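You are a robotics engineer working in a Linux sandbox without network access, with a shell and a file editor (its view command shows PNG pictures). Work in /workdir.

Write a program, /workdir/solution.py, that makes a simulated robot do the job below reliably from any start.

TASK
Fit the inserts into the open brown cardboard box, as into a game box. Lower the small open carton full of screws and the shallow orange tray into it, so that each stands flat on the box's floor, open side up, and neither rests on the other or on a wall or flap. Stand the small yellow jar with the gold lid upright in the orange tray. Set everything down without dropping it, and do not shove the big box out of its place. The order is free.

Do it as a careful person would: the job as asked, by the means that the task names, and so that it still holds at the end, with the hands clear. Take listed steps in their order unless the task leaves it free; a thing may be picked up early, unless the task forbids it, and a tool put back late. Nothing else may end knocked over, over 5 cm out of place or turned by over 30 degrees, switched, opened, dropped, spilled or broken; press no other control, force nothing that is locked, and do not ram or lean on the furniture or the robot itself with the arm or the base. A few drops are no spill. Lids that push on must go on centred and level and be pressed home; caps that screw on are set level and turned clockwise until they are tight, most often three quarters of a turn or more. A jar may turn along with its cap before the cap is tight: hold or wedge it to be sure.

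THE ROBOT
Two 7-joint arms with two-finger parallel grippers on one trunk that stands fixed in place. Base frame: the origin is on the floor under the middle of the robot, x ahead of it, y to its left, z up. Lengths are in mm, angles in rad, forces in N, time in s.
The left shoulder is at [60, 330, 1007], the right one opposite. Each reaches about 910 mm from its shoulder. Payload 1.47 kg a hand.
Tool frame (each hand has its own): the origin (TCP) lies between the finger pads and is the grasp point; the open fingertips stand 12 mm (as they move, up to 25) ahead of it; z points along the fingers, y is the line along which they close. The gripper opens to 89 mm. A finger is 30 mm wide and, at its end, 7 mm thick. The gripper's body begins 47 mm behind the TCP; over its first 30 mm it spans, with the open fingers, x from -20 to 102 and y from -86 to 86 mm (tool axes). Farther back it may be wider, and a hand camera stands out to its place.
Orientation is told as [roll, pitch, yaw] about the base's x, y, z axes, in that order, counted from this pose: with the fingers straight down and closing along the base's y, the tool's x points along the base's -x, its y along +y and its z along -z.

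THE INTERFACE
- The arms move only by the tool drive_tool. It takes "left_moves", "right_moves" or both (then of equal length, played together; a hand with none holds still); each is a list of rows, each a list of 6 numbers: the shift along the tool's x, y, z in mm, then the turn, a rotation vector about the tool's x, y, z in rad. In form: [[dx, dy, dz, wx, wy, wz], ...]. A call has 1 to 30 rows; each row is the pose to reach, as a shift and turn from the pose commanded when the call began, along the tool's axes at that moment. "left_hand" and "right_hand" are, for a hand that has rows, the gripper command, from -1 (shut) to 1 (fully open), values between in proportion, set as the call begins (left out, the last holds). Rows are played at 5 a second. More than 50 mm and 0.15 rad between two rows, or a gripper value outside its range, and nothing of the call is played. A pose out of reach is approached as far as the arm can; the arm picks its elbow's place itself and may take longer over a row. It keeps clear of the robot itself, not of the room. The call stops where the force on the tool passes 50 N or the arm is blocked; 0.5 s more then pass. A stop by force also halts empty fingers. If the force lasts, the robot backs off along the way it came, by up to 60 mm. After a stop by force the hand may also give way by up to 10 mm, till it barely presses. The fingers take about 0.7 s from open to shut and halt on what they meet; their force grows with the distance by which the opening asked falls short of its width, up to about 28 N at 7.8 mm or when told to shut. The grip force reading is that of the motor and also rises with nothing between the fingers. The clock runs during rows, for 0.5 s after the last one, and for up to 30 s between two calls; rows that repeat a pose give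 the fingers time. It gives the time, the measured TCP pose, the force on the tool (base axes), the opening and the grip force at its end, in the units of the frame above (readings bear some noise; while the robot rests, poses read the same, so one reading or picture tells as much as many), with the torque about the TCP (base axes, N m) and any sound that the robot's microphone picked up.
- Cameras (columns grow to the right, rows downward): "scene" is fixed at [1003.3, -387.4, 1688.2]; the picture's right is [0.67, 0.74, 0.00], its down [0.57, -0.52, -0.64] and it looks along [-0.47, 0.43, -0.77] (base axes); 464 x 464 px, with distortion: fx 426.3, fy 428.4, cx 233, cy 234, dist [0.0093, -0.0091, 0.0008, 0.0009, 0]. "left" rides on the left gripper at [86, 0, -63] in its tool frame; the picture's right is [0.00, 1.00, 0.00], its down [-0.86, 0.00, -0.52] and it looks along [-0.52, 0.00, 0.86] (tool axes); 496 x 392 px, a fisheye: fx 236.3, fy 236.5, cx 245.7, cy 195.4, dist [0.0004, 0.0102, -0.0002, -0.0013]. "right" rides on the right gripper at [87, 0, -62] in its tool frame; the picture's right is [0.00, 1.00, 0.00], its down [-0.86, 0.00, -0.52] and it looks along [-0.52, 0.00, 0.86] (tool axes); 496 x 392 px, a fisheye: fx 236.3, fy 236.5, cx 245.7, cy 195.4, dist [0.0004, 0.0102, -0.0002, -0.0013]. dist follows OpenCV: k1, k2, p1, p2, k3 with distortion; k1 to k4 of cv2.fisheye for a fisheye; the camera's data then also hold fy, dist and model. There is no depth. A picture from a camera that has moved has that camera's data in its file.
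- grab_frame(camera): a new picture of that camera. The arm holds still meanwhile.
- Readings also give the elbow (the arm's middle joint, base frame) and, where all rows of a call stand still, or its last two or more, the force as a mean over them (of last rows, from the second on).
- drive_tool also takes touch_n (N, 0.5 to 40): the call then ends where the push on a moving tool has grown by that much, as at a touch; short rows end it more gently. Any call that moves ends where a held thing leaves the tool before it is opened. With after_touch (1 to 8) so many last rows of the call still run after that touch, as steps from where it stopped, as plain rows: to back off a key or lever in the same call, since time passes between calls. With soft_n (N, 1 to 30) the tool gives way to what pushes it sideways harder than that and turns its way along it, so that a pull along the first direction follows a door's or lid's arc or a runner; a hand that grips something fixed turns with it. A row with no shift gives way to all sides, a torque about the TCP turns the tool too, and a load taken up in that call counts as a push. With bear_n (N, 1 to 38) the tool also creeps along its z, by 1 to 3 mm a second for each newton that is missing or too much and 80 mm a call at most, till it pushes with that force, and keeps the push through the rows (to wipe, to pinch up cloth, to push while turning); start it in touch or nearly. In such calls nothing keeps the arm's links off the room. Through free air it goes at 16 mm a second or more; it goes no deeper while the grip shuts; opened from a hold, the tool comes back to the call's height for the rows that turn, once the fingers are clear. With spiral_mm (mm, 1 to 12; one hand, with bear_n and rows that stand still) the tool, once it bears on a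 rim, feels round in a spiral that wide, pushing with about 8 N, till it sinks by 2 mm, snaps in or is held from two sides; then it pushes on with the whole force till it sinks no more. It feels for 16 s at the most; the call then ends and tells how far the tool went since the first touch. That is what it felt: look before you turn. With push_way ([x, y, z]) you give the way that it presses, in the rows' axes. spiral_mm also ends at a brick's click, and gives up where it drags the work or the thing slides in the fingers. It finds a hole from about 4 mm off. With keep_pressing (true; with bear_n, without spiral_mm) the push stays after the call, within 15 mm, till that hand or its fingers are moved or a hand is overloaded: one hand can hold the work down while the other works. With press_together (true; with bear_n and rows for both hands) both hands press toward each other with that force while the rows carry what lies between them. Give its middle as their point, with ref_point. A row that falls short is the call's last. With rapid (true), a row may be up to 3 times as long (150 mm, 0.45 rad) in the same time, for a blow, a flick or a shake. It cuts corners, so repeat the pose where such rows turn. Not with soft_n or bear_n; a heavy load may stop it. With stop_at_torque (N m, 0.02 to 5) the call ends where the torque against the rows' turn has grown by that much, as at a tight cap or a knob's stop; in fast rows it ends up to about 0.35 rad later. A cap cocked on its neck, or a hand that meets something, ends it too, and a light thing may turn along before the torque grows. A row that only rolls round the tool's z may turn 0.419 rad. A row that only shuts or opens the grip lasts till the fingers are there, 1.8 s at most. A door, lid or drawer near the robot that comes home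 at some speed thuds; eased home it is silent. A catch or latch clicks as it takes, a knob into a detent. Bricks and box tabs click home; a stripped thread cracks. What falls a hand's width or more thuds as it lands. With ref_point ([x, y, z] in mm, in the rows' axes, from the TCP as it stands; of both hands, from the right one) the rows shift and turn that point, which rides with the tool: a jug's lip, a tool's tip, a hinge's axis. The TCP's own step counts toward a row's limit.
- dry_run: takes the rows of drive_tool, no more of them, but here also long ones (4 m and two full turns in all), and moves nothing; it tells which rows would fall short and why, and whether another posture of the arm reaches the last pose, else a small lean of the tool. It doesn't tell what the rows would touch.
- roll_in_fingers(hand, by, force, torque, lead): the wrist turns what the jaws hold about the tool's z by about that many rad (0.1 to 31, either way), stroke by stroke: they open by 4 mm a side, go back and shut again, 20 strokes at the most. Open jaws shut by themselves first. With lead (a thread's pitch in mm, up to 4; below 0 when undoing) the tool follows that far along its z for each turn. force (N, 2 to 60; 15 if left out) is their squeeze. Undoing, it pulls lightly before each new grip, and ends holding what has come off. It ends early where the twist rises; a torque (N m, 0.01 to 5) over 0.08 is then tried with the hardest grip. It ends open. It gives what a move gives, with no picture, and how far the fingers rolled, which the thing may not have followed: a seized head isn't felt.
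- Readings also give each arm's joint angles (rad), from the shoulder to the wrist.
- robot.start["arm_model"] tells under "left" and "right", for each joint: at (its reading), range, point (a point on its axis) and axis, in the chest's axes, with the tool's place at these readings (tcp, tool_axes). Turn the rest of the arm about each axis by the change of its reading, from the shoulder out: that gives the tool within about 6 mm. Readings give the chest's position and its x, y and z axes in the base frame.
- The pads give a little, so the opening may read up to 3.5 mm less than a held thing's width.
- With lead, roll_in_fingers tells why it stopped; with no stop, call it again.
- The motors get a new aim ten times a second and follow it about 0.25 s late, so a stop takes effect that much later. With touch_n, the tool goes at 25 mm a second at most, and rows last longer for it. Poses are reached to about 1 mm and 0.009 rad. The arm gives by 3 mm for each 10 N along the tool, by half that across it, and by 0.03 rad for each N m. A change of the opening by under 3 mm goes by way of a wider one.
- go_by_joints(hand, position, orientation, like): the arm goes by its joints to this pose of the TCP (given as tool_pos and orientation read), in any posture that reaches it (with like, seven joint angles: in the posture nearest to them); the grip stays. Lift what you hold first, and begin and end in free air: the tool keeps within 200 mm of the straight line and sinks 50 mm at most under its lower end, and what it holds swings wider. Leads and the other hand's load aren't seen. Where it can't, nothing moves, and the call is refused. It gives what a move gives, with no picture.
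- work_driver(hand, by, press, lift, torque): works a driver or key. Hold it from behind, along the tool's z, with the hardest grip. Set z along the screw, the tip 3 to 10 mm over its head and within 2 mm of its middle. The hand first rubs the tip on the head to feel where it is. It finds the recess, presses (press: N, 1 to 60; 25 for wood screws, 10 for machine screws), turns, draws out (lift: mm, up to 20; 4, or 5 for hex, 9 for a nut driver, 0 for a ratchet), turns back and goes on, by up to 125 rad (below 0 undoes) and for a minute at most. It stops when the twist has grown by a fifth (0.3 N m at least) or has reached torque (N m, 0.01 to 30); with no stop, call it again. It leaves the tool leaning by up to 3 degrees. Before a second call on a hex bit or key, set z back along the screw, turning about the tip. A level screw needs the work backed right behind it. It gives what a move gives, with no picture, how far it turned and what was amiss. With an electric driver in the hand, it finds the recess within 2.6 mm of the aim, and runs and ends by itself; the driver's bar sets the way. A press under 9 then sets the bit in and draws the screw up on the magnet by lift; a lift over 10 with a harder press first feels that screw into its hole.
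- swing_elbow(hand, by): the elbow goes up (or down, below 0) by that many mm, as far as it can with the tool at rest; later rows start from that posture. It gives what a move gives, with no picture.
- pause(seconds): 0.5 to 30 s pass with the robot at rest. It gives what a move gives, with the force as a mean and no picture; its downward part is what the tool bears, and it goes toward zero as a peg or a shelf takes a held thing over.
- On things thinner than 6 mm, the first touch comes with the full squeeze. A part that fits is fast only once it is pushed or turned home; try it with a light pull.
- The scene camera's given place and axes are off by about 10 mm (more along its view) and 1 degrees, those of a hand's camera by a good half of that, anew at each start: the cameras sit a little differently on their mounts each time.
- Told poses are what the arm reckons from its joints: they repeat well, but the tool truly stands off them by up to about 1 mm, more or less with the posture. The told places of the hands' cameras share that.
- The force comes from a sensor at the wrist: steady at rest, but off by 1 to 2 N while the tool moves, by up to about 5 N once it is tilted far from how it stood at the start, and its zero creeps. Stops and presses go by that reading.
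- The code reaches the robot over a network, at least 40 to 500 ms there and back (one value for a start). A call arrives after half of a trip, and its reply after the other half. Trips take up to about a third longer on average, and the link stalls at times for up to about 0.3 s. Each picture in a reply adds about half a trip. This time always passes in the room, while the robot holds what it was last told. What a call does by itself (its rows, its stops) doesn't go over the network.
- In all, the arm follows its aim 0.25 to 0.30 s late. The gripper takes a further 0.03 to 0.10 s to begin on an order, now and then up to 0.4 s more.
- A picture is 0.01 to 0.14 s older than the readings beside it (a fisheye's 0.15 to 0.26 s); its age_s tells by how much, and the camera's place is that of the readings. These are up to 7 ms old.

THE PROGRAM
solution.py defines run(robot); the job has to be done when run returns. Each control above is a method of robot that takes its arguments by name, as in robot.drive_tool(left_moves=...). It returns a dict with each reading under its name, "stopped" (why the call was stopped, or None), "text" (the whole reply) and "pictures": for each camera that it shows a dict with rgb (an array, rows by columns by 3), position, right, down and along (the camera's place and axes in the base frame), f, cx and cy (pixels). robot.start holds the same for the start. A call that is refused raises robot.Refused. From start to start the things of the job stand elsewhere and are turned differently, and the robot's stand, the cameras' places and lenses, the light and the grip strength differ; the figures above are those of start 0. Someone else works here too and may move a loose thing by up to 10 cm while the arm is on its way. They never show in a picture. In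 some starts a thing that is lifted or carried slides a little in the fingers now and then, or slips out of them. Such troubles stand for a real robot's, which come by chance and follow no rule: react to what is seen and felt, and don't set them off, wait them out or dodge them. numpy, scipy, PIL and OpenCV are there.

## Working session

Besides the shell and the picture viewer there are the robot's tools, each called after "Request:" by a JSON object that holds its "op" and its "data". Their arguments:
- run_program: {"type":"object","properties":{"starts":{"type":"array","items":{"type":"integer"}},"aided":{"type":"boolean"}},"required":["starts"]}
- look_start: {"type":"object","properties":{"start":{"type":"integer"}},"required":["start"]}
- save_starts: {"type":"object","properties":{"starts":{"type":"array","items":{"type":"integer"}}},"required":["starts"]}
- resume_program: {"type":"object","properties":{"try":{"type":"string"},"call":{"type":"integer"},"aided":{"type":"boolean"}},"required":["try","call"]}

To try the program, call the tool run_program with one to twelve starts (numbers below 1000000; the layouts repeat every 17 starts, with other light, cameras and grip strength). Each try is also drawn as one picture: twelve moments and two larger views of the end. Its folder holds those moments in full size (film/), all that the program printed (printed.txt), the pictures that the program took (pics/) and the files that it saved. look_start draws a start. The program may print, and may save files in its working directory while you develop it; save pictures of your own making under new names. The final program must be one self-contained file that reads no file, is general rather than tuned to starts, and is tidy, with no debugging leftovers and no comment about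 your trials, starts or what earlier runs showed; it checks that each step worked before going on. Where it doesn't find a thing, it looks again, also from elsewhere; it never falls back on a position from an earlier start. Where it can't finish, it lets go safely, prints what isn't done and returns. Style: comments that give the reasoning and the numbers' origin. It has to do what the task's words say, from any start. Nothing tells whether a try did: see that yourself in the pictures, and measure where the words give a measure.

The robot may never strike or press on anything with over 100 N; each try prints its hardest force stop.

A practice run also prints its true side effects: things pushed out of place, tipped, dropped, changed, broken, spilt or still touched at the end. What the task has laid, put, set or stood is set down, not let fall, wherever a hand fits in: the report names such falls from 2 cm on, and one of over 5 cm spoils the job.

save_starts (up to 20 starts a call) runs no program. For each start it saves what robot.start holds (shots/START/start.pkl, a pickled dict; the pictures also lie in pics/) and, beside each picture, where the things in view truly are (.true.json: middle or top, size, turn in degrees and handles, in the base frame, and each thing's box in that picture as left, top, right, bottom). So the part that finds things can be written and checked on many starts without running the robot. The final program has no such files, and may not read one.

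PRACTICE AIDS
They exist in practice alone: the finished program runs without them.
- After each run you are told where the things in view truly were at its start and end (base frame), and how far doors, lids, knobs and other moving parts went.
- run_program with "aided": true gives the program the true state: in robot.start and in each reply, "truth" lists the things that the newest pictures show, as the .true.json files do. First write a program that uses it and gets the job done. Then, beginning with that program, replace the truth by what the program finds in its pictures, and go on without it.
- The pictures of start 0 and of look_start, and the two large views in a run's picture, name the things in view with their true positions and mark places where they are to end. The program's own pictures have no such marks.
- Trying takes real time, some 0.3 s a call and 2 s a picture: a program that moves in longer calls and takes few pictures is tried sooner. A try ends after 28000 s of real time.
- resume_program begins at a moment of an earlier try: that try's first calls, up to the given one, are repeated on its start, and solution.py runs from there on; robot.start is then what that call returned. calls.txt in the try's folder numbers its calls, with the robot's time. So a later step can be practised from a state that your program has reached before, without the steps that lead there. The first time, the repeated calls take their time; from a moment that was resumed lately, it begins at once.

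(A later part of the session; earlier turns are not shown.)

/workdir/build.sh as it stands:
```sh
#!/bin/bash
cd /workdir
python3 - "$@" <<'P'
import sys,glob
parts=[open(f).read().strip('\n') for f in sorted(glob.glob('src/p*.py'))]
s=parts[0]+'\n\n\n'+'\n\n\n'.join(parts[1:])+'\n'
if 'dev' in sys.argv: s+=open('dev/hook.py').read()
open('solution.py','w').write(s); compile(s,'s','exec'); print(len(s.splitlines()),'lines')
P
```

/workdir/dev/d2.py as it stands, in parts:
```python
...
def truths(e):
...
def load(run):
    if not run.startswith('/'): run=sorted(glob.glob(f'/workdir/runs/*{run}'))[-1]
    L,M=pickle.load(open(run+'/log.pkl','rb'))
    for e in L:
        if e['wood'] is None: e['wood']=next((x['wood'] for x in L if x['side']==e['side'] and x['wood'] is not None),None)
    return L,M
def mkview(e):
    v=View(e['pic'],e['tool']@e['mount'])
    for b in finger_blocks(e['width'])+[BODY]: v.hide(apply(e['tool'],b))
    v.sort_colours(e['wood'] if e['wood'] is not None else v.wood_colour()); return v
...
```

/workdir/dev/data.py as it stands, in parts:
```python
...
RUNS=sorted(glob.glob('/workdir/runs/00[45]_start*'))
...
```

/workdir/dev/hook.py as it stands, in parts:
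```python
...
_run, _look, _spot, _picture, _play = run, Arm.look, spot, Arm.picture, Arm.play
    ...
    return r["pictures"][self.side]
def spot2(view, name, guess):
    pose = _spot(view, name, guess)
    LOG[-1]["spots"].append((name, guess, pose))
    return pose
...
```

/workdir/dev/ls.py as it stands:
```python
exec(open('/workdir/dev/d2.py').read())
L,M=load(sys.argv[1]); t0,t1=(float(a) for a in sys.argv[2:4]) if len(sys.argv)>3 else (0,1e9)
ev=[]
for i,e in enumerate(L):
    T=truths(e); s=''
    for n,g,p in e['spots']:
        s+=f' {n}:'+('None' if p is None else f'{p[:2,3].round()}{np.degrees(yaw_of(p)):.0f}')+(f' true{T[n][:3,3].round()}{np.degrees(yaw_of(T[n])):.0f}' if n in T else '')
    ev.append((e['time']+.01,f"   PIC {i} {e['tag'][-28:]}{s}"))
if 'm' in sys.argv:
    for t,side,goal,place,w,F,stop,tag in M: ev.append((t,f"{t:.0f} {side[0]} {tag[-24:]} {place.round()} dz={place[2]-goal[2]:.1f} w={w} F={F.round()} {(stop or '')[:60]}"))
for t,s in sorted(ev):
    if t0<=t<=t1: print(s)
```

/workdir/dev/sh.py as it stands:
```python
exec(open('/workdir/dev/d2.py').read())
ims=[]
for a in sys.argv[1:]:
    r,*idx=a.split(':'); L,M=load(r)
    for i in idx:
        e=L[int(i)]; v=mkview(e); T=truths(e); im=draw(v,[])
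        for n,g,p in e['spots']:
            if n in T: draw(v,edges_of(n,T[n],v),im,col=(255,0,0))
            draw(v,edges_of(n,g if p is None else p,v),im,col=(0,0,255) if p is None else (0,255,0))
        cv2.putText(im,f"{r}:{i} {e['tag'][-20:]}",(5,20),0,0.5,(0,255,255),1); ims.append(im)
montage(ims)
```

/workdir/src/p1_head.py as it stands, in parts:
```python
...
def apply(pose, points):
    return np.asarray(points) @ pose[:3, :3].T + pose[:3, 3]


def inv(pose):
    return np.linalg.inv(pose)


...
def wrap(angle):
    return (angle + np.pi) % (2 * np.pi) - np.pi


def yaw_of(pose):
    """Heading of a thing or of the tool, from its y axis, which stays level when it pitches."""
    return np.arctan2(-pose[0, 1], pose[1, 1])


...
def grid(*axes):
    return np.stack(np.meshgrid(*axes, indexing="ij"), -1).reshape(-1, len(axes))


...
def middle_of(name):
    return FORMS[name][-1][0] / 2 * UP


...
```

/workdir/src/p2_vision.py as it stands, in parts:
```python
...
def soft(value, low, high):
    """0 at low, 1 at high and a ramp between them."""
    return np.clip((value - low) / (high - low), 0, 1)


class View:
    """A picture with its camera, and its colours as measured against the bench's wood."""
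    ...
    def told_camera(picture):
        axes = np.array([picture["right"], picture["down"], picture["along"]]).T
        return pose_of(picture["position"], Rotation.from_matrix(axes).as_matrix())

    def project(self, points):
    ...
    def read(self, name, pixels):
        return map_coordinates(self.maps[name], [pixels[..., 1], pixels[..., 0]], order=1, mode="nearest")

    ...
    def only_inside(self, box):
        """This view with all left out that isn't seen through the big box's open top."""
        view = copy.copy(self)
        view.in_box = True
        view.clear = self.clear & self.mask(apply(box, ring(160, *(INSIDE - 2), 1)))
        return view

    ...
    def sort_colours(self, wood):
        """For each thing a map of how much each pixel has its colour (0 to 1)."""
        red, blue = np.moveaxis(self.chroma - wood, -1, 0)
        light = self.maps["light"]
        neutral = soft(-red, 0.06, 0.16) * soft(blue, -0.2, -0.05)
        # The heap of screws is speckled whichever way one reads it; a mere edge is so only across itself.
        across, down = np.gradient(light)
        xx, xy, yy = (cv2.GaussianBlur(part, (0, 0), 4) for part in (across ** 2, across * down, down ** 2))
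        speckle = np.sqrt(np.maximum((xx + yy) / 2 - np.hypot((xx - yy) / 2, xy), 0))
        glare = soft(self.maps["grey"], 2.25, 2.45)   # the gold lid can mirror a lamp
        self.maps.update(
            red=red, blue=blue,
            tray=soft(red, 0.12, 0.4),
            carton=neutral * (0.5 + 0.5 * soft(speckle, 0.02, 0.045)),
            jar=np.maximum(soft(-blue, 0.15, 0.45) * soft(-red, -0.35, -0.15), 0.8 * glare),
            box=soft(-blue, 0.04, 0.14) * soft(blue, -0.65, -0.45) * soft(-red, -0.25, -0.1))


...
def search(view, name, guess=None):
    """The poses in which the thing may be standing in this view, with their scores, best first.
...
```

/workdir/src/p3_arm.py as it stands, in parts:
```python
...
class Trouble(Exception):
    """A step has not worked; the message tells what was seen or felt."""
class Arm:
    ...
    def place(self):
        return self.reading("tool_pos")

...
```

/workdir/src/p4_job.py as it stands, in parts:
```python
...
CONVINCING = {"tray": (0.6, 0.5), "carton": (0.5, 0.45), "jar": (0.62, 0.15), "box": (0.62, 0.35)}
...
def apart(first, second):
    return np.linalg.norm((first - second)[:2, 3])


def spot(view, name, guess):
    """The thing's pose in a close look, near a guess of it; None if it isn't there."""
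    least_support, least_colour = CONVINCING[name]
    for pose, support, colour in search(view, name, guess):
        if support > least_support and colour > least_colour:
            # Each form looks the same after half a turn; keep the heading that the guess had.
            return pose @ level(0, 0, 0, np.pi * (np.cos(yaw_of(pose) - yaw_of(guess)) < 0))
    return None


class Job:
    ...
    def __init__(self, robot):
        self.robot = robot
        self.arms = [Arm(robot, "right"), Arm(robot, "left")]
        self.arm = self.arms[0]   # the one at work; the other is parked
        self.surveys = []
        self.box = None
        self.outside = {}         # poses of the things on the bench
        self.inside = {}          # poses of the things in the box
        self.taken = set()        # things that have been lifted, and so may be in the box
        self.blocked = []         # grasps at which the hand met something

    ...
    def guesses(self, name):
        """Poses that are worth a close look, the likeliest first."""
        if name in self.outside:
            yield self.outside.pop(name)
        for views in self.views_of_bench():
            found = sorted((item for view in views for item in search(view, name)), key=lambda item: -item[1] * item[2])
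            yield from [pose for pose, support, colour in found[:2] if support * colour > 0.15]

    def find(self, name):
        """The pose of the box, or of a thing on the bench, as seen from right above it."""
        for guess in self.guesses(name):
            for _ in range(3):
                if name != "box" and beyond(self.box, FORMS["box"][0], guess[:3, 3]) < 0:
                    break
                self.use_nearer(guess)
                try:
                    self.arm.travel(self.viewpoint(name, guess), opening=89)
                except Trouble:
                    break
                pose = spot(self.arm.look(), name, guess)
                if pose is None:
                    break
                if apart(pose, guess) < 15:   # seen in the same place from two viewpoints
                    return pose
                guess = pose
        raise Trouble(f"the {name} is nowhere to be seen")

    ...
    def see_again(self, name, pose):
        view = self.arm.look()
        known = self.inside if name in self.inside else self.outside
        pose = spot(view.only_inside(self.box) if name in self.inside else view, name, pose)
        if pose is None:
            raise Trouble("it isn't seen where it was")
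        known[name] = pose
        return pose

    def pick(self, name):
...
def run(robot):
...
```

View /workdir/dev/v.png

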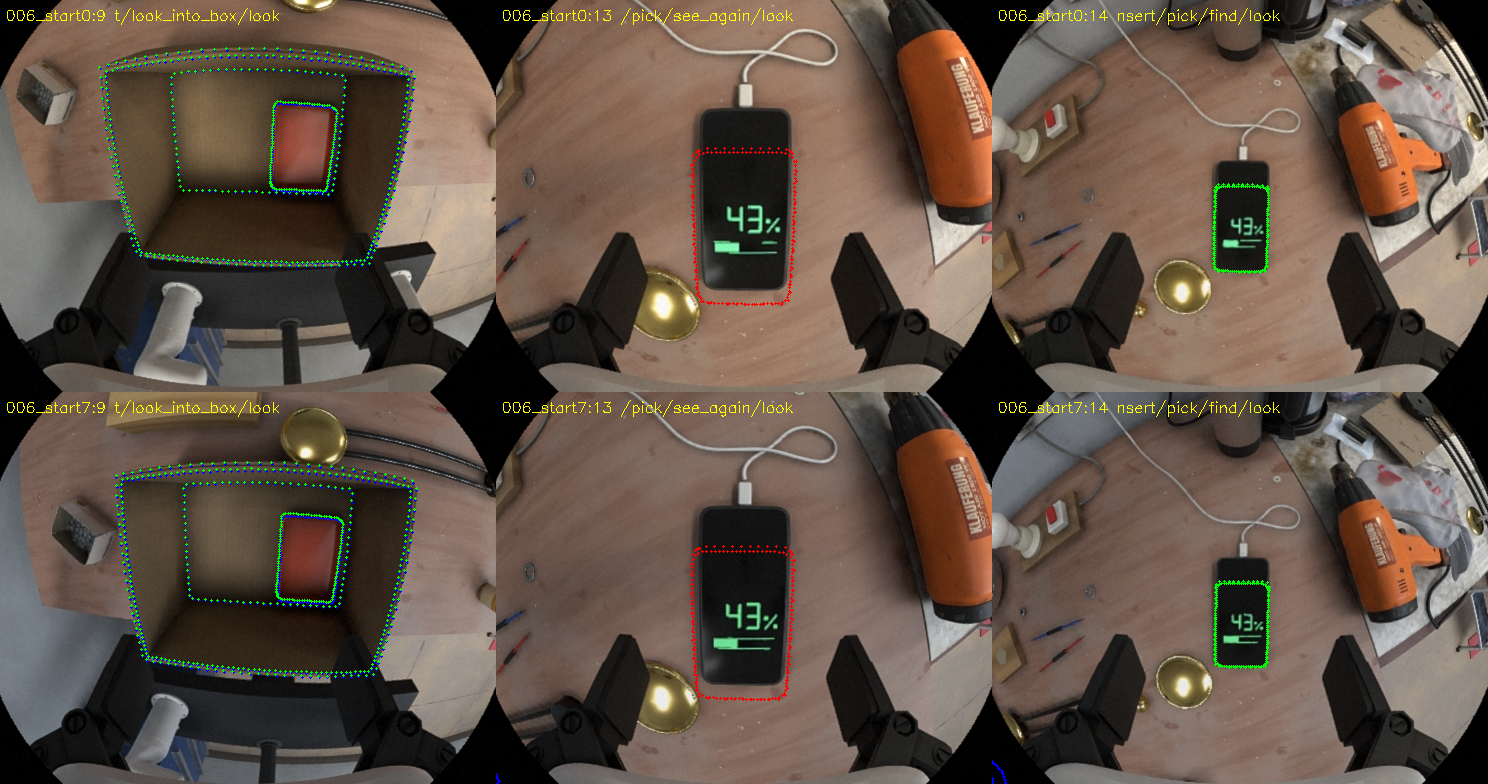

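```bash
cd /workdir && python3 - <<'E'
s=open('/workdir/src/p2_vision.py').read()
s=s.replace("red=red, blue=blue,\n","red=red, blue=blue, speckle=speckle,\n")
open('/workdir/src/p2_vision.py','w').write(s)
E
cat > dev/t.py <<'E'
exec(open('dev/data.py').read())
oldload,oldmk,oldtr=load,mkview,truths
exec(open('dev/d2.py').read())
from multiprocessing import Pool
cv2.setNumThreads(1)
def feats(v,p):
    px=v.project(apply(p,grid(np.linspace(-40,40,9),np.linspace(-22,22,5),[40])))
    sp=v.read('speckle',px); return np.r_[np.percentile(sp,[20,50])*100,np.percentile(v.read('grey',px),[20,80]),np.percentile(v.read('red',px),[5,50]),np.linalg.norm(v.eye-p[:3,3])]
def one(run):
    o=[]
    if '006' in run:
        L,M=load(run); T=truths(L[3])
        V=[(i,mkview(L[i])) for i in (1,3,10,11)]
    else:
        L,M,W=oldload(run); T=oldtr(L[12][3])
        V=[(i,oldmk(*L[i][1:],M.get(L[i][1]),W[L[i][1]])) for i in (1,3,12,13)]
    for i,v in V:
        for p,s,c in search(v,'carton'):
            if s*c>.17: o.append((apart(p,T['carton'])<15,i,run[-3:],p[:2,3].round(),np.r_[s,c,feats(v,p)]))
    return o
with Pool(2) as p: O=sum(p.map(one,RUNS+glob.glob('/workdir/runs/006*')),[])
for i in (1,3,12,13):
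    Z=np.array([o[4] for o in O if o[0] and o[1]==i])
    if len(Z): print(i,len(Z),Z.min(0),Z.max(0))
for o in O:
    if not o[0]: print(*o[1:])
E
OMP_NUM_THREADS=1 python3 dev/t.py
```

```text
multiprocessing.pool.RemoteTraceback: 
"""
Traceback (most recent call last):
  File "/workdir/dev/t.py", line 15, in one
    L,M,W=oldload(run); T=oldtr(L[12][3])
          ~~~~~~~^^^^^
  File "<string>", line 29, in load
TypeError: mkview() takes 1 positional argument but 4 were given
"""

The above exception was the direct cause of the following exception:

Traceback (most recent call last):
  File "/workdir/dev/t.py", line 21, in <module>
    with Pool(2) as p: O=sum(p.map(one,RUNS+glob.glob('/workdir/runs/006*')),[])
                             ~~~~~^^^^^^^^^^^^^^^^^^^^^^^^^^^^^^^^^^^^^^^^^^
TypeError: mkview() takes 1 positional argument but 4 were given
```

```bash
cd /workdir && cat > dev/conv.py <<'E'
exec(open('dev/data.py').read())
for run in RUNS:
    L,M,W=load(run); N=[]
    for tag,cam,st,r in L:
        if cam=='scene': N.append(dict(tag=tag,side=cam,pic=r['pictures'][cam],truth=r['truth'],spots=[],wood=W[cam],time=st['time'])); continue
        pic=r['pictures'][cam]
        N.append(dict(tag=tag,side=cam,tool=View.told_camera(pic)@inv(NOM),width=st[cam+'_grip_width'],mount=M[cam],told=NOM,wood=W[cam],pic=pic,truth=r['truth'],time=st['time'],spots=[]))
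    d='/workdir/dev/old/'+os.path.basename(run); os.makedirs(d,exist_ok=True); pickle.dump((N,[]),open(d+'/log.pkl','wb'))
E
python3 dev/conv.py
echo "OLD=sorted(glob.glob('/workdir/dev/old/*'))" >> dev/d2.py
cat > dev/t.py <<'E'
exec(open('dev/d2.py').read())
from multiprocessing import Pool
cv2.setNumThreads(1)
def feats(v,p):
    px=v.project(apply(p,grid(np.linspace(-40,40,9),np.linspace(-22,22,5),[40])))
    sp=v.read('speckle',px); return np.r_[np.percentile(sp,[20,50])*100,np.percentile(v.read('grey',px),[20,80]),np.percentile(v.read('red',px),[5,50]),np.linalg.norm(v.eye-p[:3,3])]
def one(run):
    o=[]; L,M=load(run)
    T=truths(L[3 if '006' in run else 12])
    for i in (1,3,10,11) if '006' in run else (1,3,12,13):
        v=mkview(L[i])
        for p,s,c in search(v,'carton'):
            if s*c>.17: o.append((apart(p,T['carton'])<15,i,run[-3:],p[:2,3].round(),np.r_[s,c,feats(v,p)]))
    return o
with Pool(2) as p: O=sum(p.map(one,OLD+glob.glob('/workdir/runs/006*')),[])
for i in (1,3,12,13):
    Z=np.array([o[4] for o in O if o[0] and o[1]==i])
    if len(Z): print(i,len(Z),Z.min(0),Z.max(0))
for o in O:
    if not o[0]: print(*o[1:])
E
OMP_NUM_THREADS=1 python3 dev/t.py
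```

```text
1 10 [  0.71   0.49   4.22   4.8    0.2    0.81  -0.27  -0.25 437.5 ] [  0.95   0.95   7.97   9.23   0.7    1.18  -0.24  -0.23 516.5 ]
3 3 [  0.64   0.47   3.42   4.32   0.44   0.89  -0.25  -0.23 488.89] [  0.81   0.71   5.5    6.84   0.66   1.22  -0.19  -0.16 959.95]
12 10 [  0.6    0.78   6.03   6.88   0.38   0.78  -0.27  -0.25 292.5 ] [  0.76   0.95   8.18   9.07   0.54   1.23  -0.24  -0.23 317.31]
13 10 [  0.58   0.68   4.2    5.59   0.18   0.58  -0.27  -0.24 178.27] [  0.79   0.85   5.59   7.09   0.34   1.07  -0.24  -0.22 203.43]
3 rt1 [ 797. -570.] [  0.76   0.74   4.82   7.89   0.35   0.81  -0.61  -0.27 564.76]
1 rt3 [ 790. -352.] [  0.5    0.49   3.95   5.51   1.05   1.34  -0.18  -0.16 928.33]
1 rt3 [ 185. -435.] [  0.84   0.28   4.52   4.82   1.34   1.77  -0.22  -0.13 992.69]
1 rt3 [ 787. -347.] [  0.45   0.48   4.09   5.66   1.1    1.39  -0.18  -0.16 923.6 ]
13 t15 [283. -65.] [  0.68   0.46   0.61   1.02   1.22   1.27  -0.22  -0.21 566.49]
1 rt2 [ 788. -129.] [  0.45   0.45   2.73   3.75   0.75   1.25  -0.23  -0.22 758.58]
1 rt2 [ 796. -346.] [  0.78   0.25   4.88   6.77   1.09   1.52  -0.18  -0.16 929.25]
3 rt2 [876. 392.] [  0.57   0.36   3.67   3.86   0.76   1.03  -0.27  -0.26 994.97]
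3 rt4 [ 795. -568.] [  0.74   0.85   4.79   9.43   0.32   0.91  -0.64  -0.28 557.54]
12 rt5 [ 894. -722.] [   0.59    0.43    6.9     7.6     0.97    1.68   -0.2    -0.18 1155.75]
12 rt5 [ 883. -650.] [   0.52    0.48    4.95    5.86    1.36    1.72   -0.17   -0.14 1085.41]
12 rt5 [ 707. -765.] [   0.5     0.41    8.89    9.32    0.68    1.99   -0.21   -0.2  1171.85]
12 rt5 [ 316. -170.] [  0.37   0.51   4.74   6.88   1.09   1.95  -0.25  -0.19 699.62]
1 rt9 [ 846. -408.] [  0.79   0.42   5.69   7.49   1.14   1.54  -0.19  -0.17 997.36]
1 rt9 [ 832. -203.] [  0.48   0.42   3.58   4.31   0.74   1.06  -0.23  -0.22 830.7 ]
12 rt9 [855. -15.] [  0.48   0.48   3.63   3.92   1.04   1.12  -0.27  -0.26 843.88]
12 rt9 [154. -59.] [  0.41   0.48   4.9    7.17   0.8    1.04  -0.26  -0.22 629.62]
13 rt9 [155. -98.] [  0.53   0.5    5.03   9.43   0.92   1.3   -0.27  -0.2  621.27]
1 rt7 [ 794. -628.] [  0.85   0.73   5.23  10.28   0.23   0.58  -0.71  -0.29 565.38]
10 rt7 [ 800. -624.] [  0.61   0.59   2.33   6.56   0.15   0.2   -0.87  -0.24 336.09]
1 rt0 [ 793. -625.] [  0.82   0.87   6.67  10.35   0.26   0.65  -0.72  -0.28 565.04]
10 rt0 [ 800. -623.] [  0.74   0.68   2.05   6.08   0.21   0.29  -0.83  -0.24 331.58]
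11 rt0 [ 813. -624.] [  0.47   0.49   1.93   2.89   0.22   0.33  -0.83  -0.24 196.13]
```

```bash
cd /workdir && python3 - <<'E'
s=open('/workdir/src/p2_vision.py').read()
s=s.replace("red=red, blue=blue, speckle=speckle,\n","red=red, blue=blue,\n")
s=s.replace('''        neutral = soft(-red, 0.06, 0.16) * soft(blue, -0.2, -0.05)
''','''        # Grey, and not near anything green or blue, such as the figures on a lit display.
        tinted = cv2.GaussianBlur(soft(-red, 0.38, 0.5), (0, 0), 5)
        neutral = soft(-red, 0.06, 0.16) * soft(blue, -0.2, -0.05) * soft(tinted, 0.08, 0.02)
''')
s=s.replace("neutral * (0.5 + 0.5 * soft(speckle, 0.02, 0.045))","neutral * (0.4 + 0.6 * soft(speckle, 0.02, 0.045))")
open('/workdir/src/p2_vision.py','w').write(s)
s=open('/workdir/src/p4_job.py').read()
s=s.replace('''            found = sorted((item for view in views for item in search(view, name)), key=lambda item: -item[1] * item[2])
            yield from [pose for pose, support, colour in found[:2] if support * colour > 0.15]
''','''            # Far off, a thing is a few pixels wide and much else looks like it.
            found = [(support * colour * min(1, 550 / np.linalg.norm(pose[:3, 3] - view.eye)), pose)
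                     for view in views for pose, support, colour in search(view, name) if support * colour > 0.15]
            yield from [pose for _, pose in sorted(found, key=lambda item: -item[0])[:2]]
''')
s=s.replace('''                if pose is None:
                    break
                if apart(pose, guess) < 15:''','''                if pose is None or any(apart(pose, old) < 25 for old in self.doubted):
                    break
                if apart(pose, guess) < 15:''')
s=s.replace('''        raise Trouble(f"the {name} is nowhere to be seen")''','''        self.doubted.clear()
        raise Trouble(f"the {name} is nowhere to be seen")''')
s=s.replace('''        self.blocked = [] ''','''        self.doubted = []         # poses that a closer look didn't bear out
        self.blocked = [] ''')
s=s.replace('''        pose = spot(view.only_inside(self.box) if name in self.inside else view, name, pose)
        if pose is None:
            raise Trouble("it isn't seen where it was")
        known[name] = pose
        return pose
''','''        seen = spot(view.only_inside(self.box) if name in self.inside else view, name, pose)
        if seen is None:
            self.doubted.append(pose)
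            raise Trouble("it isn't seen where it was")
        known[name] = seen
        return seen
''')
open('/workdir/src/p4_job.py','w').write(s)
E
cat > dev/t.py <<'E'
exec(open('dev/d2.py').read())
from multiprocessing import Pool
cv2.setNumThreads(1)
def one(run):
    o=[]; L,M=load(run)
    T=truths(L[3 if '006' in run else 12])
    for i in (1,3,10,11) if '006' in run else (1,3,12,13,14):
        v=mkview(L[i]); TT=truths(L[i]).get('carton',T['carton'])
        for p,s,c in search(v,'carton',TT if i==14 else None):
            if s*c>.15: o.append((apart(p,TT)<15,i,run[-3:],p[:2,3].round(),np.r_[s,c,apart(p,TT),np.linalg.norm(v.eye-p[:3,3])]))
    return o
with Pool(2) as p: O=sum(p.map(one,OLD+glob.glob('/workdir/runs/006*')),[])
for i in (1,3,12,13,14):
    Z=np.array([o[4] for o in O if o[0] and o[1]==i])
    if len(Z): print(i,len(Z),Z.min(0),Z.max(0))
for o in O:
    if not o[0] and o[4][3]<750: print(*o[1:])
E
OMP_NUM_THREADS=1 python3 dev/t.py
```

```text
1 10 [  0.71   0.49   0.45 437.5 ] [  0.95   0.95   4.32 516.5 ]
3 3 [  0.64   0.46   1.44 488.89] [  0.81   0.7    5.44 959.95]
12 10 [  0.6    0.78   0.64 292.5 ] [  0.76   0.95   2.75 317.31]
13 10 [  0.58   0.7    0.25 178.27] [  0.79   0.83   1.75 203.43]
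14 19 [  0.51   0.42   0.42 117.58] [  0.73   0.68   3.89 143.44]
13 rt1 [303. 210.] [  0.49   0.31 518.93 584.36]
13 rt3 [85. 32.] [  0.51   0.3  455.95 528.12]
13 t15 [283. -65.] [  0.68   0.45 504.34 566.49]
12 rt5 [ 296. -189.] [  0.42   0.39 568.25 724.17]
12 rt9 [154. -59.] [  0.41   0.48 478.18 629.46]
13 rt9 [155. -98.] [  0.53   0.5  516.23 620.69]
10 rt0 [ 826. -636.] [   0.67    0.31 1069.41  330.8 ]
```

```bash
cd /workdir && python3 - <<'E'
s=open('/workdir/src/p4_job.py').read()
s=s.replace('''def spot(view, name, guess):
    """The thing's pose in a close look, near a guess of it; None if it isn't there."""
    least_support, least_colour = CONVINCING[name]
''','''def spot(view, name, guess, strictness=1.0):
    """The thing's pose in a close look, near a guess of it; None if it isn't there."""
    least_support, least_colour = strictness * np.array(CONVINCING[name])
''')
s=s.replace('''        seen = spot(view.only_inside(self.box) if name in self.inside else view, name, pose)
''','''        # From so near, the plain forms match less well.
        seen = spot(view.only_inside(self.box) if name in self.inside else view, name, pose, 0.75)
''')
open('/workdir/src/p4_job.py','w').write(s)
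s=open('/workdir/dev/hook.py').read()
s=s.replace("def spot2(view, name, guess):\n    pose = _spot(view, name, guess)","def spot2(view, name, guess, *a):\n    pose = _spot(view, name, guess, *a)")
open('/workdir/dev/hook.py','w').write(s)
E
./build.sh dev
```

```text
1083 lines
```

Request:
{"op": "run_program", "data": {"starts": [0,5,6,10,11,12,14,16], "aided": true}}

```text
start 0: the program ran to its end; ended at 224 s after 81 calls; force stops 0; side effects: none; picture: runs/007_start0/film.png
truly, at the start (base frame, mm): box of wood screws middle [675.0, 423.0, 876.0], turned -135.0 degrees; orange sponge dish middle [605.0, -302.0, 861.0], turned 170.0 degrees; small wax jar middle [550.0, -410.0, 885.0], turned -90.0 degrees; orange sponge dish top [605.0, -302.0, 853.0], turned 170.0 degrees; open cardboard box middle [549.0, 73.0, 930.0], turned 85.0 degrees; wax jar lid middle [550.0, -410.0, 918.0], turned -90.0 degrees; brass hub cover middle [755.0, -10.0, 877.0], turned -89.0 degrees
truly, at the end (base frame, mm): box of wood screws middle [525.0, 100.0, 882.0], turned 175.0 degrees; carton top [546.0, 71.0, 856.0], turned 85.0 degrees; orange sponge dish middle [524.0, 8.0, 867.0], turned 175.0 degrees; small wax jar middle [542.0, 13.0, 895.0], turned -5.0 degrees; orange sponge dish top [524.0, 8.0, 859.0], turned 175.0 degrees; open cardboard box middle [549.0, 73.0, 930.0], turned 85.0 degrees; knurled brass nut middle [740.0, -420.0, 859.0], turned -90.0 degrees
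truly, parts that move: nail slides from 0 (shut) to 26 (open) mm: 0 at the start, 0 to 0 on the way, 0 at the end; red wire's sleeve slides from -45 (shut) to 45 (open) mm: 0 at the start, 0 to 0 on the way, 0 at the end; blue wire's sleeve slides from -45 (shut) to 45 (open) mm: 0 at the start, 0 to 0 on the way, 0 at the end
Done: carton and tray stand in the box, the jar in the tray.

start 5: the program ran to its end; ended at 219 s after 83 calls; force stops 0; side effects: none; picture: runs/007_start5/film.png
truly, at the start (base frame, mm): box of wood screws middle [589.0, 298.0, 876.0], turned -132.0 degrees; carton top [600.0, 50.0, 856.0], turned -90.0 degrees; orange sponge dish middle [642.0, -257.0, 861.0], turned -81.0 degrees; small wax jar middle [550.0, -410.0, 885.0], turned -90.0 degrees; orange sponge dish top [642.0, -257.0, 853.0], turned -81.0 degrees; open cardboard box middle [597.0, 48.0, 930.0], turned -90.0 degrees; wax jar lid middle [550.0, -410.0, 918.0], turned -90.0 degrees; lamp arm middle [758.0, -183.0, 862.0], turned -89.0 degrees
truly, at the end (base frame, mm): box of wood screws middle [578.0, 74.0, 882.0], turned -180.0 degrees; carton top [600.0, 50.0, 856.0], turned -90.0 degrees; orange sponge dish middle [585.0, -15.0, 867.0], turned -180.0 degrees; small wax jar middle [601.0, -7.0, 895.0], turned 0.0 degrees; orange sponge dish top [585.0, -15.0, 859.0], turned -180.0 degrees; knurled brass nut middle [740.0, -420.0, 859.0], turned -90.0 degrees
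truly, parts that move: nail slides from 0 (shut) to 26 (open) mm: 0 at the start, 0 to 0 on the way, 0 at the end; red wire's sleeve slides from -45 (shut) to 45 (open) mm: 0 at the start, 0 to 0 on the way, 0 at the end; blue wire's sleeve slides from -45 (shut) to 45 (open) mm: 0 at the start, 0 to 0 on the way, 0 at the end
Done: carton and tray stand in the box, the jar in the tray.

start 6: the program ran to its end; ended at 227 s after 86 calls; force stops 0; side effects: none; picture: runs/007_start6/film.png
truly, at the start (base frame, mm): box of wood screws middle [697.0, 441.0, 876.0], turned -30.0 degrees; carton top [581.0, 119.0, 856.0], turned 90.0 degrees; orange sponge dish middle [612.0, -263.0, 861.0], turned -45.0 degrees; small wax jar middle [550.0, -410.0, 885.0], turned -90.0 degrees; orange sponge dish top [612.0, -263.0, 853.0], turned -45.0 degrees; open cardboard box middle [584.0, 121.0, 930.0], turned 90.0 degrees; wax jar lid middle [550.0, -410.0, 918.0], turned -90.0 degrees
truly, at the end (base frame, mm): box of wood screws middle [558.0, 143.0, 882.0], turned 0.0 degrees; carton top [581.0, 119.0, 856.0], turned 90.0 degrees; orange sponge dish middle [566.0, 53.0, 867.0], turned 0.0 degrees; small wax jar middle [582.0, 60.0, 895.0], turned 1.0 degrees; orange sponge dish top [566.0, 53.0, 859.0], turned 0.0 degrees; open cardboard box middle [584.0, 121.0, 930.0], turned 90.0 degrees; wax jar lid middle [582.0, 60.0, 928.0], turned 1.0 degrees; knurled brass nut middle [740.0, -420.0, 859.0], turned -90.0 degrees
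truly, parts that move: nail slides from 0 (shut) to 26 (open) mm: 0 at the start, 0 to 0 on the way, 0 at the end; red wire's sleeve slides from -45 (shut) to 45 (open) mm: 0 at the start, 0 to 0 on the way, 0 at the end; blue wire's sleeve slides from -45 (shut) to 45 (open) mm: 0 at the start, 0 to 0 on the way, 0 at the end
Done: carton and tray stand in the box, the jar in the tray.

start 10: the program ran to its end; ended at 245 s after 91 calls; force stops 0; side effects: none; picture: runs/007_start10/film.png
truly, at the start (base frame, mm): box of wood screws middle [731.0, 426.0, 876.0], turned -110.0 degrees; carton top [600.0, 0.0, 856.0], turned -90.0 degrees; orange sponge dish middle [554.0, -374.0, 861.0], turned 175.0 degrees; small wax jar middle [550.0, -460.0, 885.0], turned -90.0 degrees; orange sponge dish top [554.0, -374.0, 853.0], turned 175.0 degrees; open cardboard box middle [597.0, -2.0, 930.0], turned -90.0 degrees; wax jar lid middle [550.0, -460.0, 918.0], turned -90.0 degrees
truly, at the end (base frame, mm): box of wood screws middle [578.0, 25.0, 882.0], turned -180.0 degrees; carton top [600.0, 0.0, 856.0], turned -90.0 degrees; orange sponge dish middle [585.0, -65.0, 867.0], turned 180.0 degrees; small wax jar middle [601.0, -59.0, 895.0], turned 0.0 degrees; orange sponge dish top [585.0, -65.0, 859.0], turned 180.0 degrees
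truly, parts that move: nail slides from 0 (shut) to 26 (open) mm: 0 at the start, 0 to 0 on the way, 0 at the end; red wire's sleeve slides from -45 (shut) to 45 (open) mm: 0 at the start, 0 to 0 on the way, 0 at the end; blue wire's sleeve slides from -45 (shut) to 45 (open) mm: 0 at the start, 0 to 0 on the way, 0 at the end
tray: it has been moved
Done: carton and tray stand in the box, the jar in the tray.

start 11: the program ran to its end; ended at 217 s after 80 calls; force stops 0; side effects: none; picture: runs/007_start11/film.png
truly, at the start (base frame, mm): box of wood screws middle [643.0, 452.0, 876.0], turned -169.0 degrees; orange sponge dish middle [596.0, -232.0, 861.0], turned -50.0 degrees; small wax jar middle [550.0, -410.0, 885.0], turned -90.0 degrees; orange sponge dish top [596.0, -232.0, 853.0], turned -50.0 degrees; wax jar lid middle [550.0, -410.0, 918.0], turned -90.0 degrees; open cardboard box middle [597.0, 48.0, 930.0], turned -90.0 degrees; lamp arm middle [758.0, -183.0, 862.0], turned -89.0 degrees
truly, at the end (base frame, mm): box of wood screws middle [578.0, 75.0, 882.0], turned -180.0 degrees; carton top [600.0, 50.0, 856.0], turned -90.0 degrees; orange sponge dish middle [585.0, -14.0, 867.0], turned 0.0 degrees; small wax jar middle [601.0, -8.0, 895.0], turned 0.0 degrees; orange sponge dish top [585.0, -14.0, 859.0], turned 0.0 degrees; knurled brass nut middle [740.0, -420.0, 859.0], turned -90.0 degrees
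truly, parts that move: nail slides from 0 (shut) to 26 (open) mm: 0 at the start, 0 to 0 on the way, 0 at the end; red wire's sleeve slides from -45 (shut) to 45 (open) mm: 0 at the start, 0 to 0 on the way, 0 at the end; blue wire's sleeve slides from -45 (shut) to 45 (open) mm: 0 at the start, 0 to 0 on the way, 0 at the end
Done: carton and tray stand in the box, the jar in the tray.

start 12: the program ran to its end; ended at 230 s after 89 calls; force stops 0; side effects: none; picture: runs/007_start12/film.png
truly, at the start (base frame, mm): box of wood screws middle [644.0, 460.0, 876.0], turned -47.0 degrees; carton top [600.0, 50.0, 856.0], turned -90.0 degrees; orange sponge dish middle [524.0, -264.0, 861.0], turned 10.0 degrees; small wax jar middle [550.0, -410.0, 885.0], turned -90.0 degrees; orange sponge dish top [524.0, -264.0, 853.0], turned 10.0 degrees; open cardboard box middle [597.0, 48.0, 930.0], turned -90.0 degrees; wax jar lid middle [550.0, -410.0, 918.0], turned -90.0 degrees
truly, at the end (base frame, mm): box of wood screws middle [581.0, 76.0, 882.0], turned 0.0 degrees; carton top [600.0, 50.0, 856.0], turned -90.0 degrees; orange sponge dish middle [582.0, -13.0, 867.0], turned -1.0 degrees; small wax jar middle [601.0, -7.0, 895.0], turned 0.0 degrees; orange sponge dish top [582.0, -13.0, 859.0], turned -1.0 degrees; knurled brass nut middle [740.0, -420.0, 859.0], turned -90.0 degrees
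truly, parts that move: nail slides from 0 (shut) to 26 (open) mm: 0 at the start, 0 to 0 on the way, 0 at the end; red wire's sleeve slides from -45 (shut) to 45 (open) mm: 0 at the start, 0 to 0 on the way, 0 at the end; blue wire's sleeve slides from -45 (shut) to 45 (open) mm: 0 at the start, 0 to 0 on the way, 0 at the end
tray: it has been moved
Done: carton and tray stand in the box, the jar in the tray.

start 14: the program ran to its end; ended at 218 s after 83 calls; force stops 0; side effects: none; picture: runs/007_start14/film.png
truly, at the start (base frame, mm): box of wood screws middle [663.0, 433.0, 876.0], turned 87.0 degrees; carton top [562.0, 112.0, 856.0], turned -93.0 degrees; orange sponge dish middle [556.0, -293.0, 861.0], turned 138.0 degrees; small wax jar middle [550.0, -410.0, 885.0], turned -90.0 degrees; orange sponge dish top [556.0, -293.0, 853.0], turned 138.0 degrees; open cardboard box middle [559.0, 110.0, 930.0], turned -93.0 degrees; wax jar lid middle [550.0, -410.0, 918.0], turned -90.0 degrees
truly, at the end (base frame, mm): box of wood screws middle [540.0, 141.0, 882.0], turned -3.0 degrees; carton top [562.0, 112.0, 856.0], turned -93.0 degrees; orange sponge dish middle [542.0, 49.0, 867.0], turned 176.0 degrees; small wax jar middle [560.0, 54.0, 895.0], turned -4.0 degrees; orange sponge dish top [542.0, 49.0, 859.0], turned 176.0 degrees; open cardboard box middle [559.0, 110.0, 930.0], turned -93.0 degrees; wax jar lid middle [560.0, 54.0, 928.0], turned -4.0 degrees; knurled brass nut middle [740.0, -420.0, 859.0], turned -90.0 degrees
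truly, parts that move: nail slides from 0 (shut) to 26 (open) mm: 0 at the start, 0 to 0 on the way, 0 at the end; red wire's sleeve slides from -45 (shut) to 45 (open) mm: 0 at the start, 0 to 0 on the way, 0 at the end; blue wire's sleeve slides from -45 (shut) to 45 (open) mm: 0 at the start, 0 to 0 on the way, 0 at the end
Done: carton and tray stand in the box, the jar in the tray.

start 16: the program ran to its end; ended at 205 s after 81 calls; force stops 0; side effects: none; picture: runs/007_start16/film.png
truly, at the start (base frame, mm): box of wood screws middle [753.0, 380.0, 876.0], turned -142.0 degrees; carton top [600.0, 0.0, 856.0], turned -90.0 degrees; orange sponge dish middle [550.0, -227.0, 861.0], turned -153.0 degrees; small wax jar middle [550.0, -460.0, 885.0], turned -90.0 degrees; orange sponge dish top [550.0, -227.0, 853.0], turned -153.0 degrees; wax jar lid middle [550.0, -460.0, 918.0], turned -90.0 degrees; open cardboard box middle [597.0, -2.0, 930.0], turned -90.0 degrees
truly, at the end (base frame, mm): box of wood screws middle [576.0, -26.0, 882.0], turned 180.0 degrees; carton top [600.0, 0.0, 856.0], turned -90.0 degrees; orange sponge dish middle [586.0, 65.0, 867.0], turned 179.0 degrees; small wax jar middle [601.0, 58.0, 895.0], turned 180.0 degrees; orange sponge dish top [586.0, 65.0, 859.0], turned 179.0 degrees
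truly, parts that move: nail slides from 0 (shut) to 26 (open) mm: 0 at the start, 0 to 0 on the way, 0 at the end; red wire's sleeve slides from -45 (shut) to 45 (open) mm: 0 at the start, 0 to 0 on the way, 0 at the end; blue wire's sleeve slides from -45 (shut) to 45 (open) mm: 0 at the start, 0 to 0 on the way, 0 at the end
Done: carton and tray stand in the box, the jar in the tray.
```

```bash
cd /workdir && cat > dev/sum.py <<'E'
exec(open('/workdir/dev/d2.py').read())
for run in sorted(sum((glob.glob(f'/workdir/runs/{a}_start*') for a in sys.argv[1:]),[])):
    L,M=load(run); last={}; out=[]; err={}
    for i,e in enumerate(L):
        T=truths(e)
        for n in ('tray','carton','jar','box'):
            if n not in T: continue
            held=n!='box' and T[n][2,3]>865
            if held:
                h=inv(e['tool'])@apply(T[n],middle_of(n)).tolist().__add__([1]); out.append(f"{n[0]}H{h[:3].round().astype(int)}t{T[n+'_tilt']:.0f}"); last.pop(n,None); continue
            if n in last and apart(last[n],T[n])>2.5: out.append(f"MOVED {n} pic{i} {e['tag'][-14:]} z{e['tool'][2,3]:.0f} {last[n][:2,3].round()}->{T[n][:2,3].round()} {np.degrees(wrap(yaw_of(T[n])-yaw_of(last[n]))):.0f}")
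            last[n]=T[n]
        for n,g,p in e['spots']:
            if p is None: out.append(f'None:{n}@{i}')
            elif n in T: err[n]=max(err.get(n,0),round(float(apart(p,T[n])),1))
    td=[f"{place[2]-goal[2]-10:.1f}/{F[2]:.0f}N" for t,side,goal,place,w,F,stop,tag in M if stop]
    print(run[-11:],*out,'err',*err.values(),'touch',*td)
E
python3 dev/sum.py 007; python3 dev/ls.py 007_start10 20 125 m
```

```text
/007_start0 tH[ 9 41 21]t5 cH[ 4 -1 13]t0 jH[ 0  1 22]t5 err 3.6 3.3 4.4 1.8 touch 0.1/0N -0.2/-5N 1.0/0N
007_start10 MOVED tray pic7 see_again/look z881 [ 554. -374.]->[ 586. -325.] 1 tH[12 42 21]t6 cH[ 4  0 13]t6 jH[ 0  1 22]t6 err 0.7 2.5 0.9 1.0 touch 0.4/1N 0.1/-5N 1.6/1N
007_start11 tH[12 41 21]t11 cH[ 6  1 13]t2 jH[ 0  0 21]t11 err 1.8 2.9 2.6 0.8 touch 0.7/0N -0.1/-5N 0.5/-0N
007_start12 MOVED tray pic7 see_again/look z880 [ 524. -264.]->[ 612. -278.] 1 tH[12 41 21]t11 cH[ 3  0 14]t1 jH[ 0 -1 22]t11 err 4.6 3.1 2.1 1.9 touch 0.4/0N 1.0/-5N 1.8/-0N
007_start14 tH[10 40 21]t13 cH[ 3 -1 14]t0 jH[-1 -1 22]t13 err 1.3 3.1 2.2 1.2 touch 0.2/0N 0.1/-5N 1.5/0N
007_start16 tH[ 11 -41  20]t6 cH[ 4  0 18]t6 jH[-1  0 21]t6 err 1.6 4.1 1.8 1.7 touch -0.1/1N 4.2/-5N 0.6/0N
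/007_start5 tH[12 41 20]t11 cH[ 5 -1 16]t1 jH[ 0  0 22]t10 err 2.3 3.4 3.6 1.3 touch -0.9/0N 3.4/-5N 0.6/0N
/007_start6 tH[10 41 21]t16 tH[10 41 21]t18 tH[10 41 21]t23 None:box@10 tH[10 41 21]t14 cH[ 3  0 13]t0 jH[-1 -1 22]t16 err 35.9 2.4 2.0 1.5 touch 0.1/0N -0.1/-5N 1.4/0N
26 l rvey/calibrate/travel/go [ 449.  419. 1220.] dz=0.3 w=88.8 F=[0. 1. 0.] 
   PIC 2 survey/calibrate
   PIC 3 survey/look
31 l survey/park/go [ 400.  401. 1150.] dz=0.0 w=88.8 F=[0. 0. 0.] 
43 l survey/find/travel/go [ 598.    0. 1122.] dz=1.8 w=88.8 F=[-0.  0.  0.] 
44 l survey/find/travel/go [ 600.    1. 1119.] dz=-0.6 w=88.8 F=[ 0.  0. -0.] 
   PIC 4 survey/find/look box:[600.  -0.]90 true[600.   0. 850.]-90
49 l use/park/rise/go [ 599.    1. 1152.] dz=1.5 w=88.8 F=[-0.  1. -0.] 
52 l use_nearer/use/park/go [ 400.  400. 1149.] dz=-1.3 w=88.8 F=[ 0. -0.  0.] 
54 r pick/find/travel/go [ 548. -332. 1091.] dz=0.6 w=88.8 F=[ 0. -0.  0.] 
   PIC 5 insert/pick/find/look tray:[ 556. -374.]175 true[ 554. -374.  850.]175
57 r insert/pick/travel/go [ 548. -332. 1090.] dz=0.5 w=29.6 F=[ 0. -0.  0.] 
59 r insert/pick/go [ 548. -332.  951.] dz=-0.3 w=29.6 F=[ 0. -0.  0.] 
   PIC 6 insert/pick/see_again/look tray:[ 554. -373.]175 true[ 554. -374.  850.]175
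61 r insert/pick/go [ 546. -331.  946.] dz=0.0 w=29.6 F=[ 0. -0.  0.] 
65 r insert/pick/go [ 546. -331.  881.] dz=0.0 w=29.6 F=[ 0. -0.  0.] 
   PIC 7 insert/pick/see_again/look tray:[ 588. -324.]176 true[ 586. -325.  850.]176
70 r rise/go [ 546. -331. 1090.] dz=-0.3 w=29.6 F=[ 0. -0.  0.] 
71 r pick/find/travel/go [ 579. -282. 1090.] dz=-0.3 w=88.4 F=[ 0. -0.  0.] 
   PIC 8 insert/pick/find/look tray:[ 587. -324.]176 true[ 586. -325.  850.]176
73 r insert/pick/travel/go [ 578. -282. 1090.] dz=0.4 w=30.3 F=[-0. -0.  0.] 
75 r insert/pick/go [ 578. -282.  951.] dz=-0.2 w=30.3 F=[ 0. -0.  0.] 
   PIC 9 insert/pick/see_again/look tray:[ 585. -324.]176 true[ 586. -325.  850.]176
77 r insert/pick/go [ 576. -283.  946.] dz=-0.2 w=30.3 F=[ 0. -0.  0.] 
81 r insert/pick/go [ 577. -283.  881.] dz=0.4 w=30.3 F=[ 0. -0.  0.] 
   PIC 10 insert/pick/see_again/look tray:[ 585. -324.]176 true[ 586. -325.  850.]176
84 r insert/pick/grip [ 577. -283.  881.] dz=0.0 w=3.0 F=[ 0. -0.  0.] 
85 r insert/go [ 576. -282.  901.] dz=0.1 w=3.0 F=[ 0. -0. -0.] 
88 r _into_box/travel/rise/go [ 576. -282. 1090.] dz=-0.3 w=3.0 F=[ 0. -0. -0.] 
91 r /look_into_box/travel/go [ 600.    0. 1120.] dz=-0.4 w=3.0 F=[ 0. -0.  0.] 
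   PIC 11 insert/look_into_box/look box:[600.   0.]90 true[600.   0. 850.]-90
96 r insert/lower/travel/go [ 573.  -23. 1089.] dz=-0.6 w=3.0 F=[ 0. -0.  0.] 
104 r insert/lower/go [573. -24. 900.] dz=0.8 w=3.0 F=[ 0. -0.  0.] 
107 r insert/lower/go [573. -24. 887.] dz=10.4 w=3.0 F=[ 0. -0.  1.] stopped in row 9 (right hand): the force on the tool changed
109 r insert/lower/grip [573. -24. 887.] dz=0.0 w=15.9 F=[ 0. -0.  0.] 
112 r insert/lower/rise/go [ 574.  -23. 1090.] dz=-0.1 w=15.9 F=[ 0. -0.  0.] 
114 r /look_into_box/travel/go [ 600.   -0. 1120.] dz=0.0 w=88.8 F=[ 0. -0.  0.] 
   PIC 12 inspect/look_into_box/look box:[601.  -0.]90 true[600.   0. 850.]-90 tray:[586. -64.]179 true[585. -65. 856.]180
121 r use/park/rise/go [ 600.    0. 1150.] dz=-0.2 w=88.8 F=[-0. -0.  0.] 
125 r use_nearer/use/park/go [ 400. -400. 1148.] dz=-2.0 w=88.8 F=[ 0. -0.  0.] 
```

View /workdir/runs/007_start10/film.png

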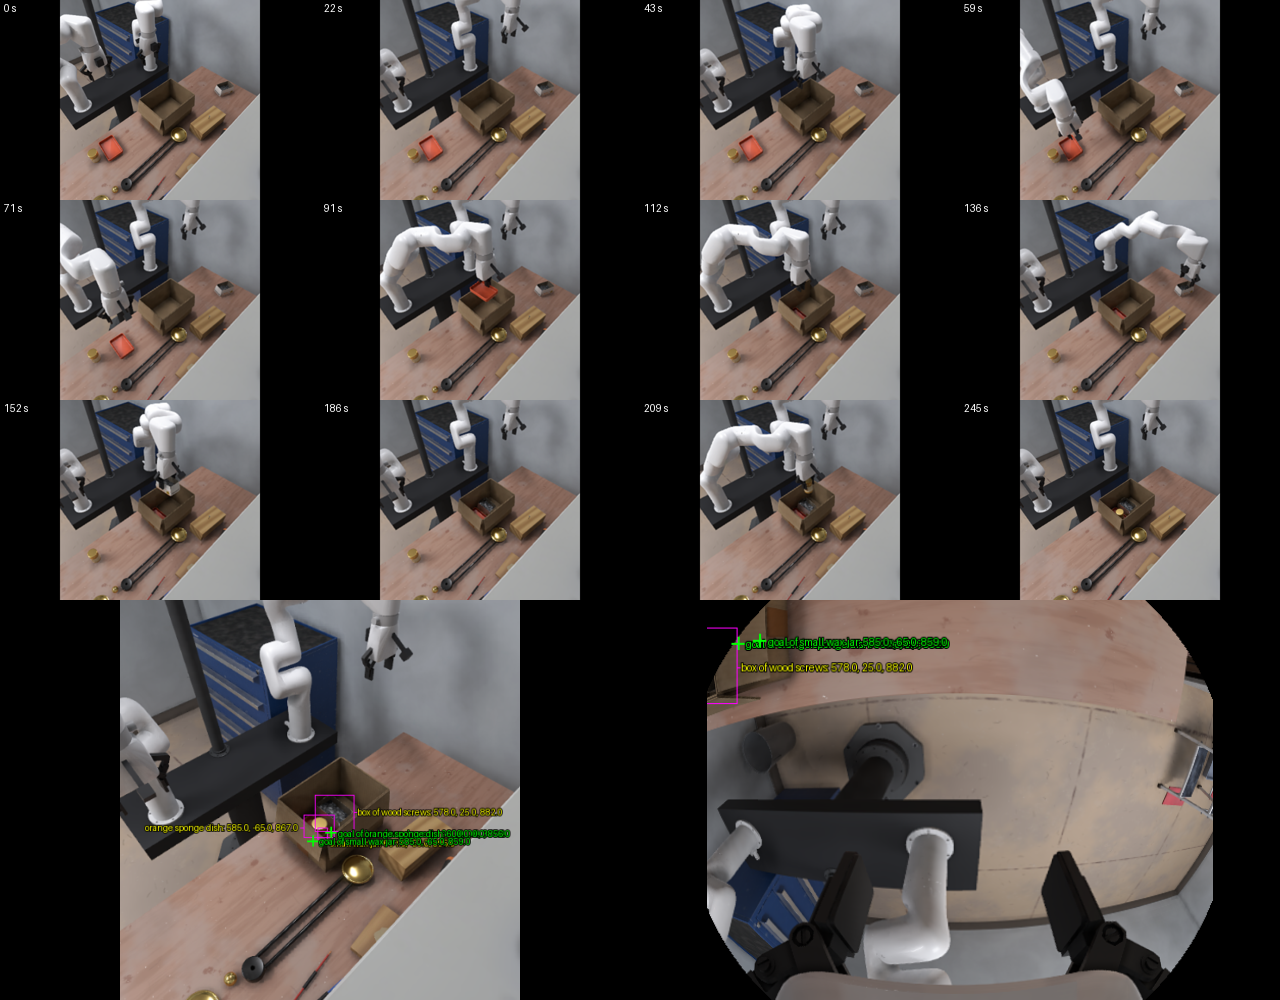

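```bash
cd /workdir && python3 dev/sh.py 007_start6:8:9:10:11:12:16 007_start14:8:17:18; python3 dev/ls.py 007_start6 | grep box
```

```text
   PIC 4 survey/find/look box:[581. 120.]90 true[581. 119. 850.]90
   PIC 8 insert/look_into_box/look box:[560. 148.]0 true[581. 119. 850.]90
   PIC 9 insert/look_into_box/look box:[580. 117.]-89 true[581. 119. 850.]90
   PIC 10 insert/look_into_box/look box:None true[581. 119. 850.]90
   PIC 11 insert/look_into_box/look box:[582. 117.]-90 true[581. 119. 850.]90
   PIC 12 inspect/look_into_box/look box:[582. 118.]-90 true[581. 119. 850.]90 tray:[568.  52.]180 true[566.  53. 856.]-0
   PIC 16 insert/look_into_box/look box:[581. 119.]-90 true[581. 119. 850.]90
   PIC 17 inspect/look_into_box/look box:[581. 120.]-90 true[581. 119. 850.]90 carton:[559. 145.]-179 true[558. 143. 856.]-0 tray:[567.  55.]-180 true[566.  53. 856.]-0
   PIC 21 insert/look_into_box/look box:[581. 118.]-90 true[581. 119. 850.]90
   PIC 22 inspect/look_into_box/look box:[581. 118.]-90 true[581. 119. 850.]90 jar:[583.  59.]-90 true[582.  60. 860.]1 carton:[559. 143.]-180 true[558. 143. 856.]-0 tray:[568.  53.]-180 true[566.  53. 856.]-0
```

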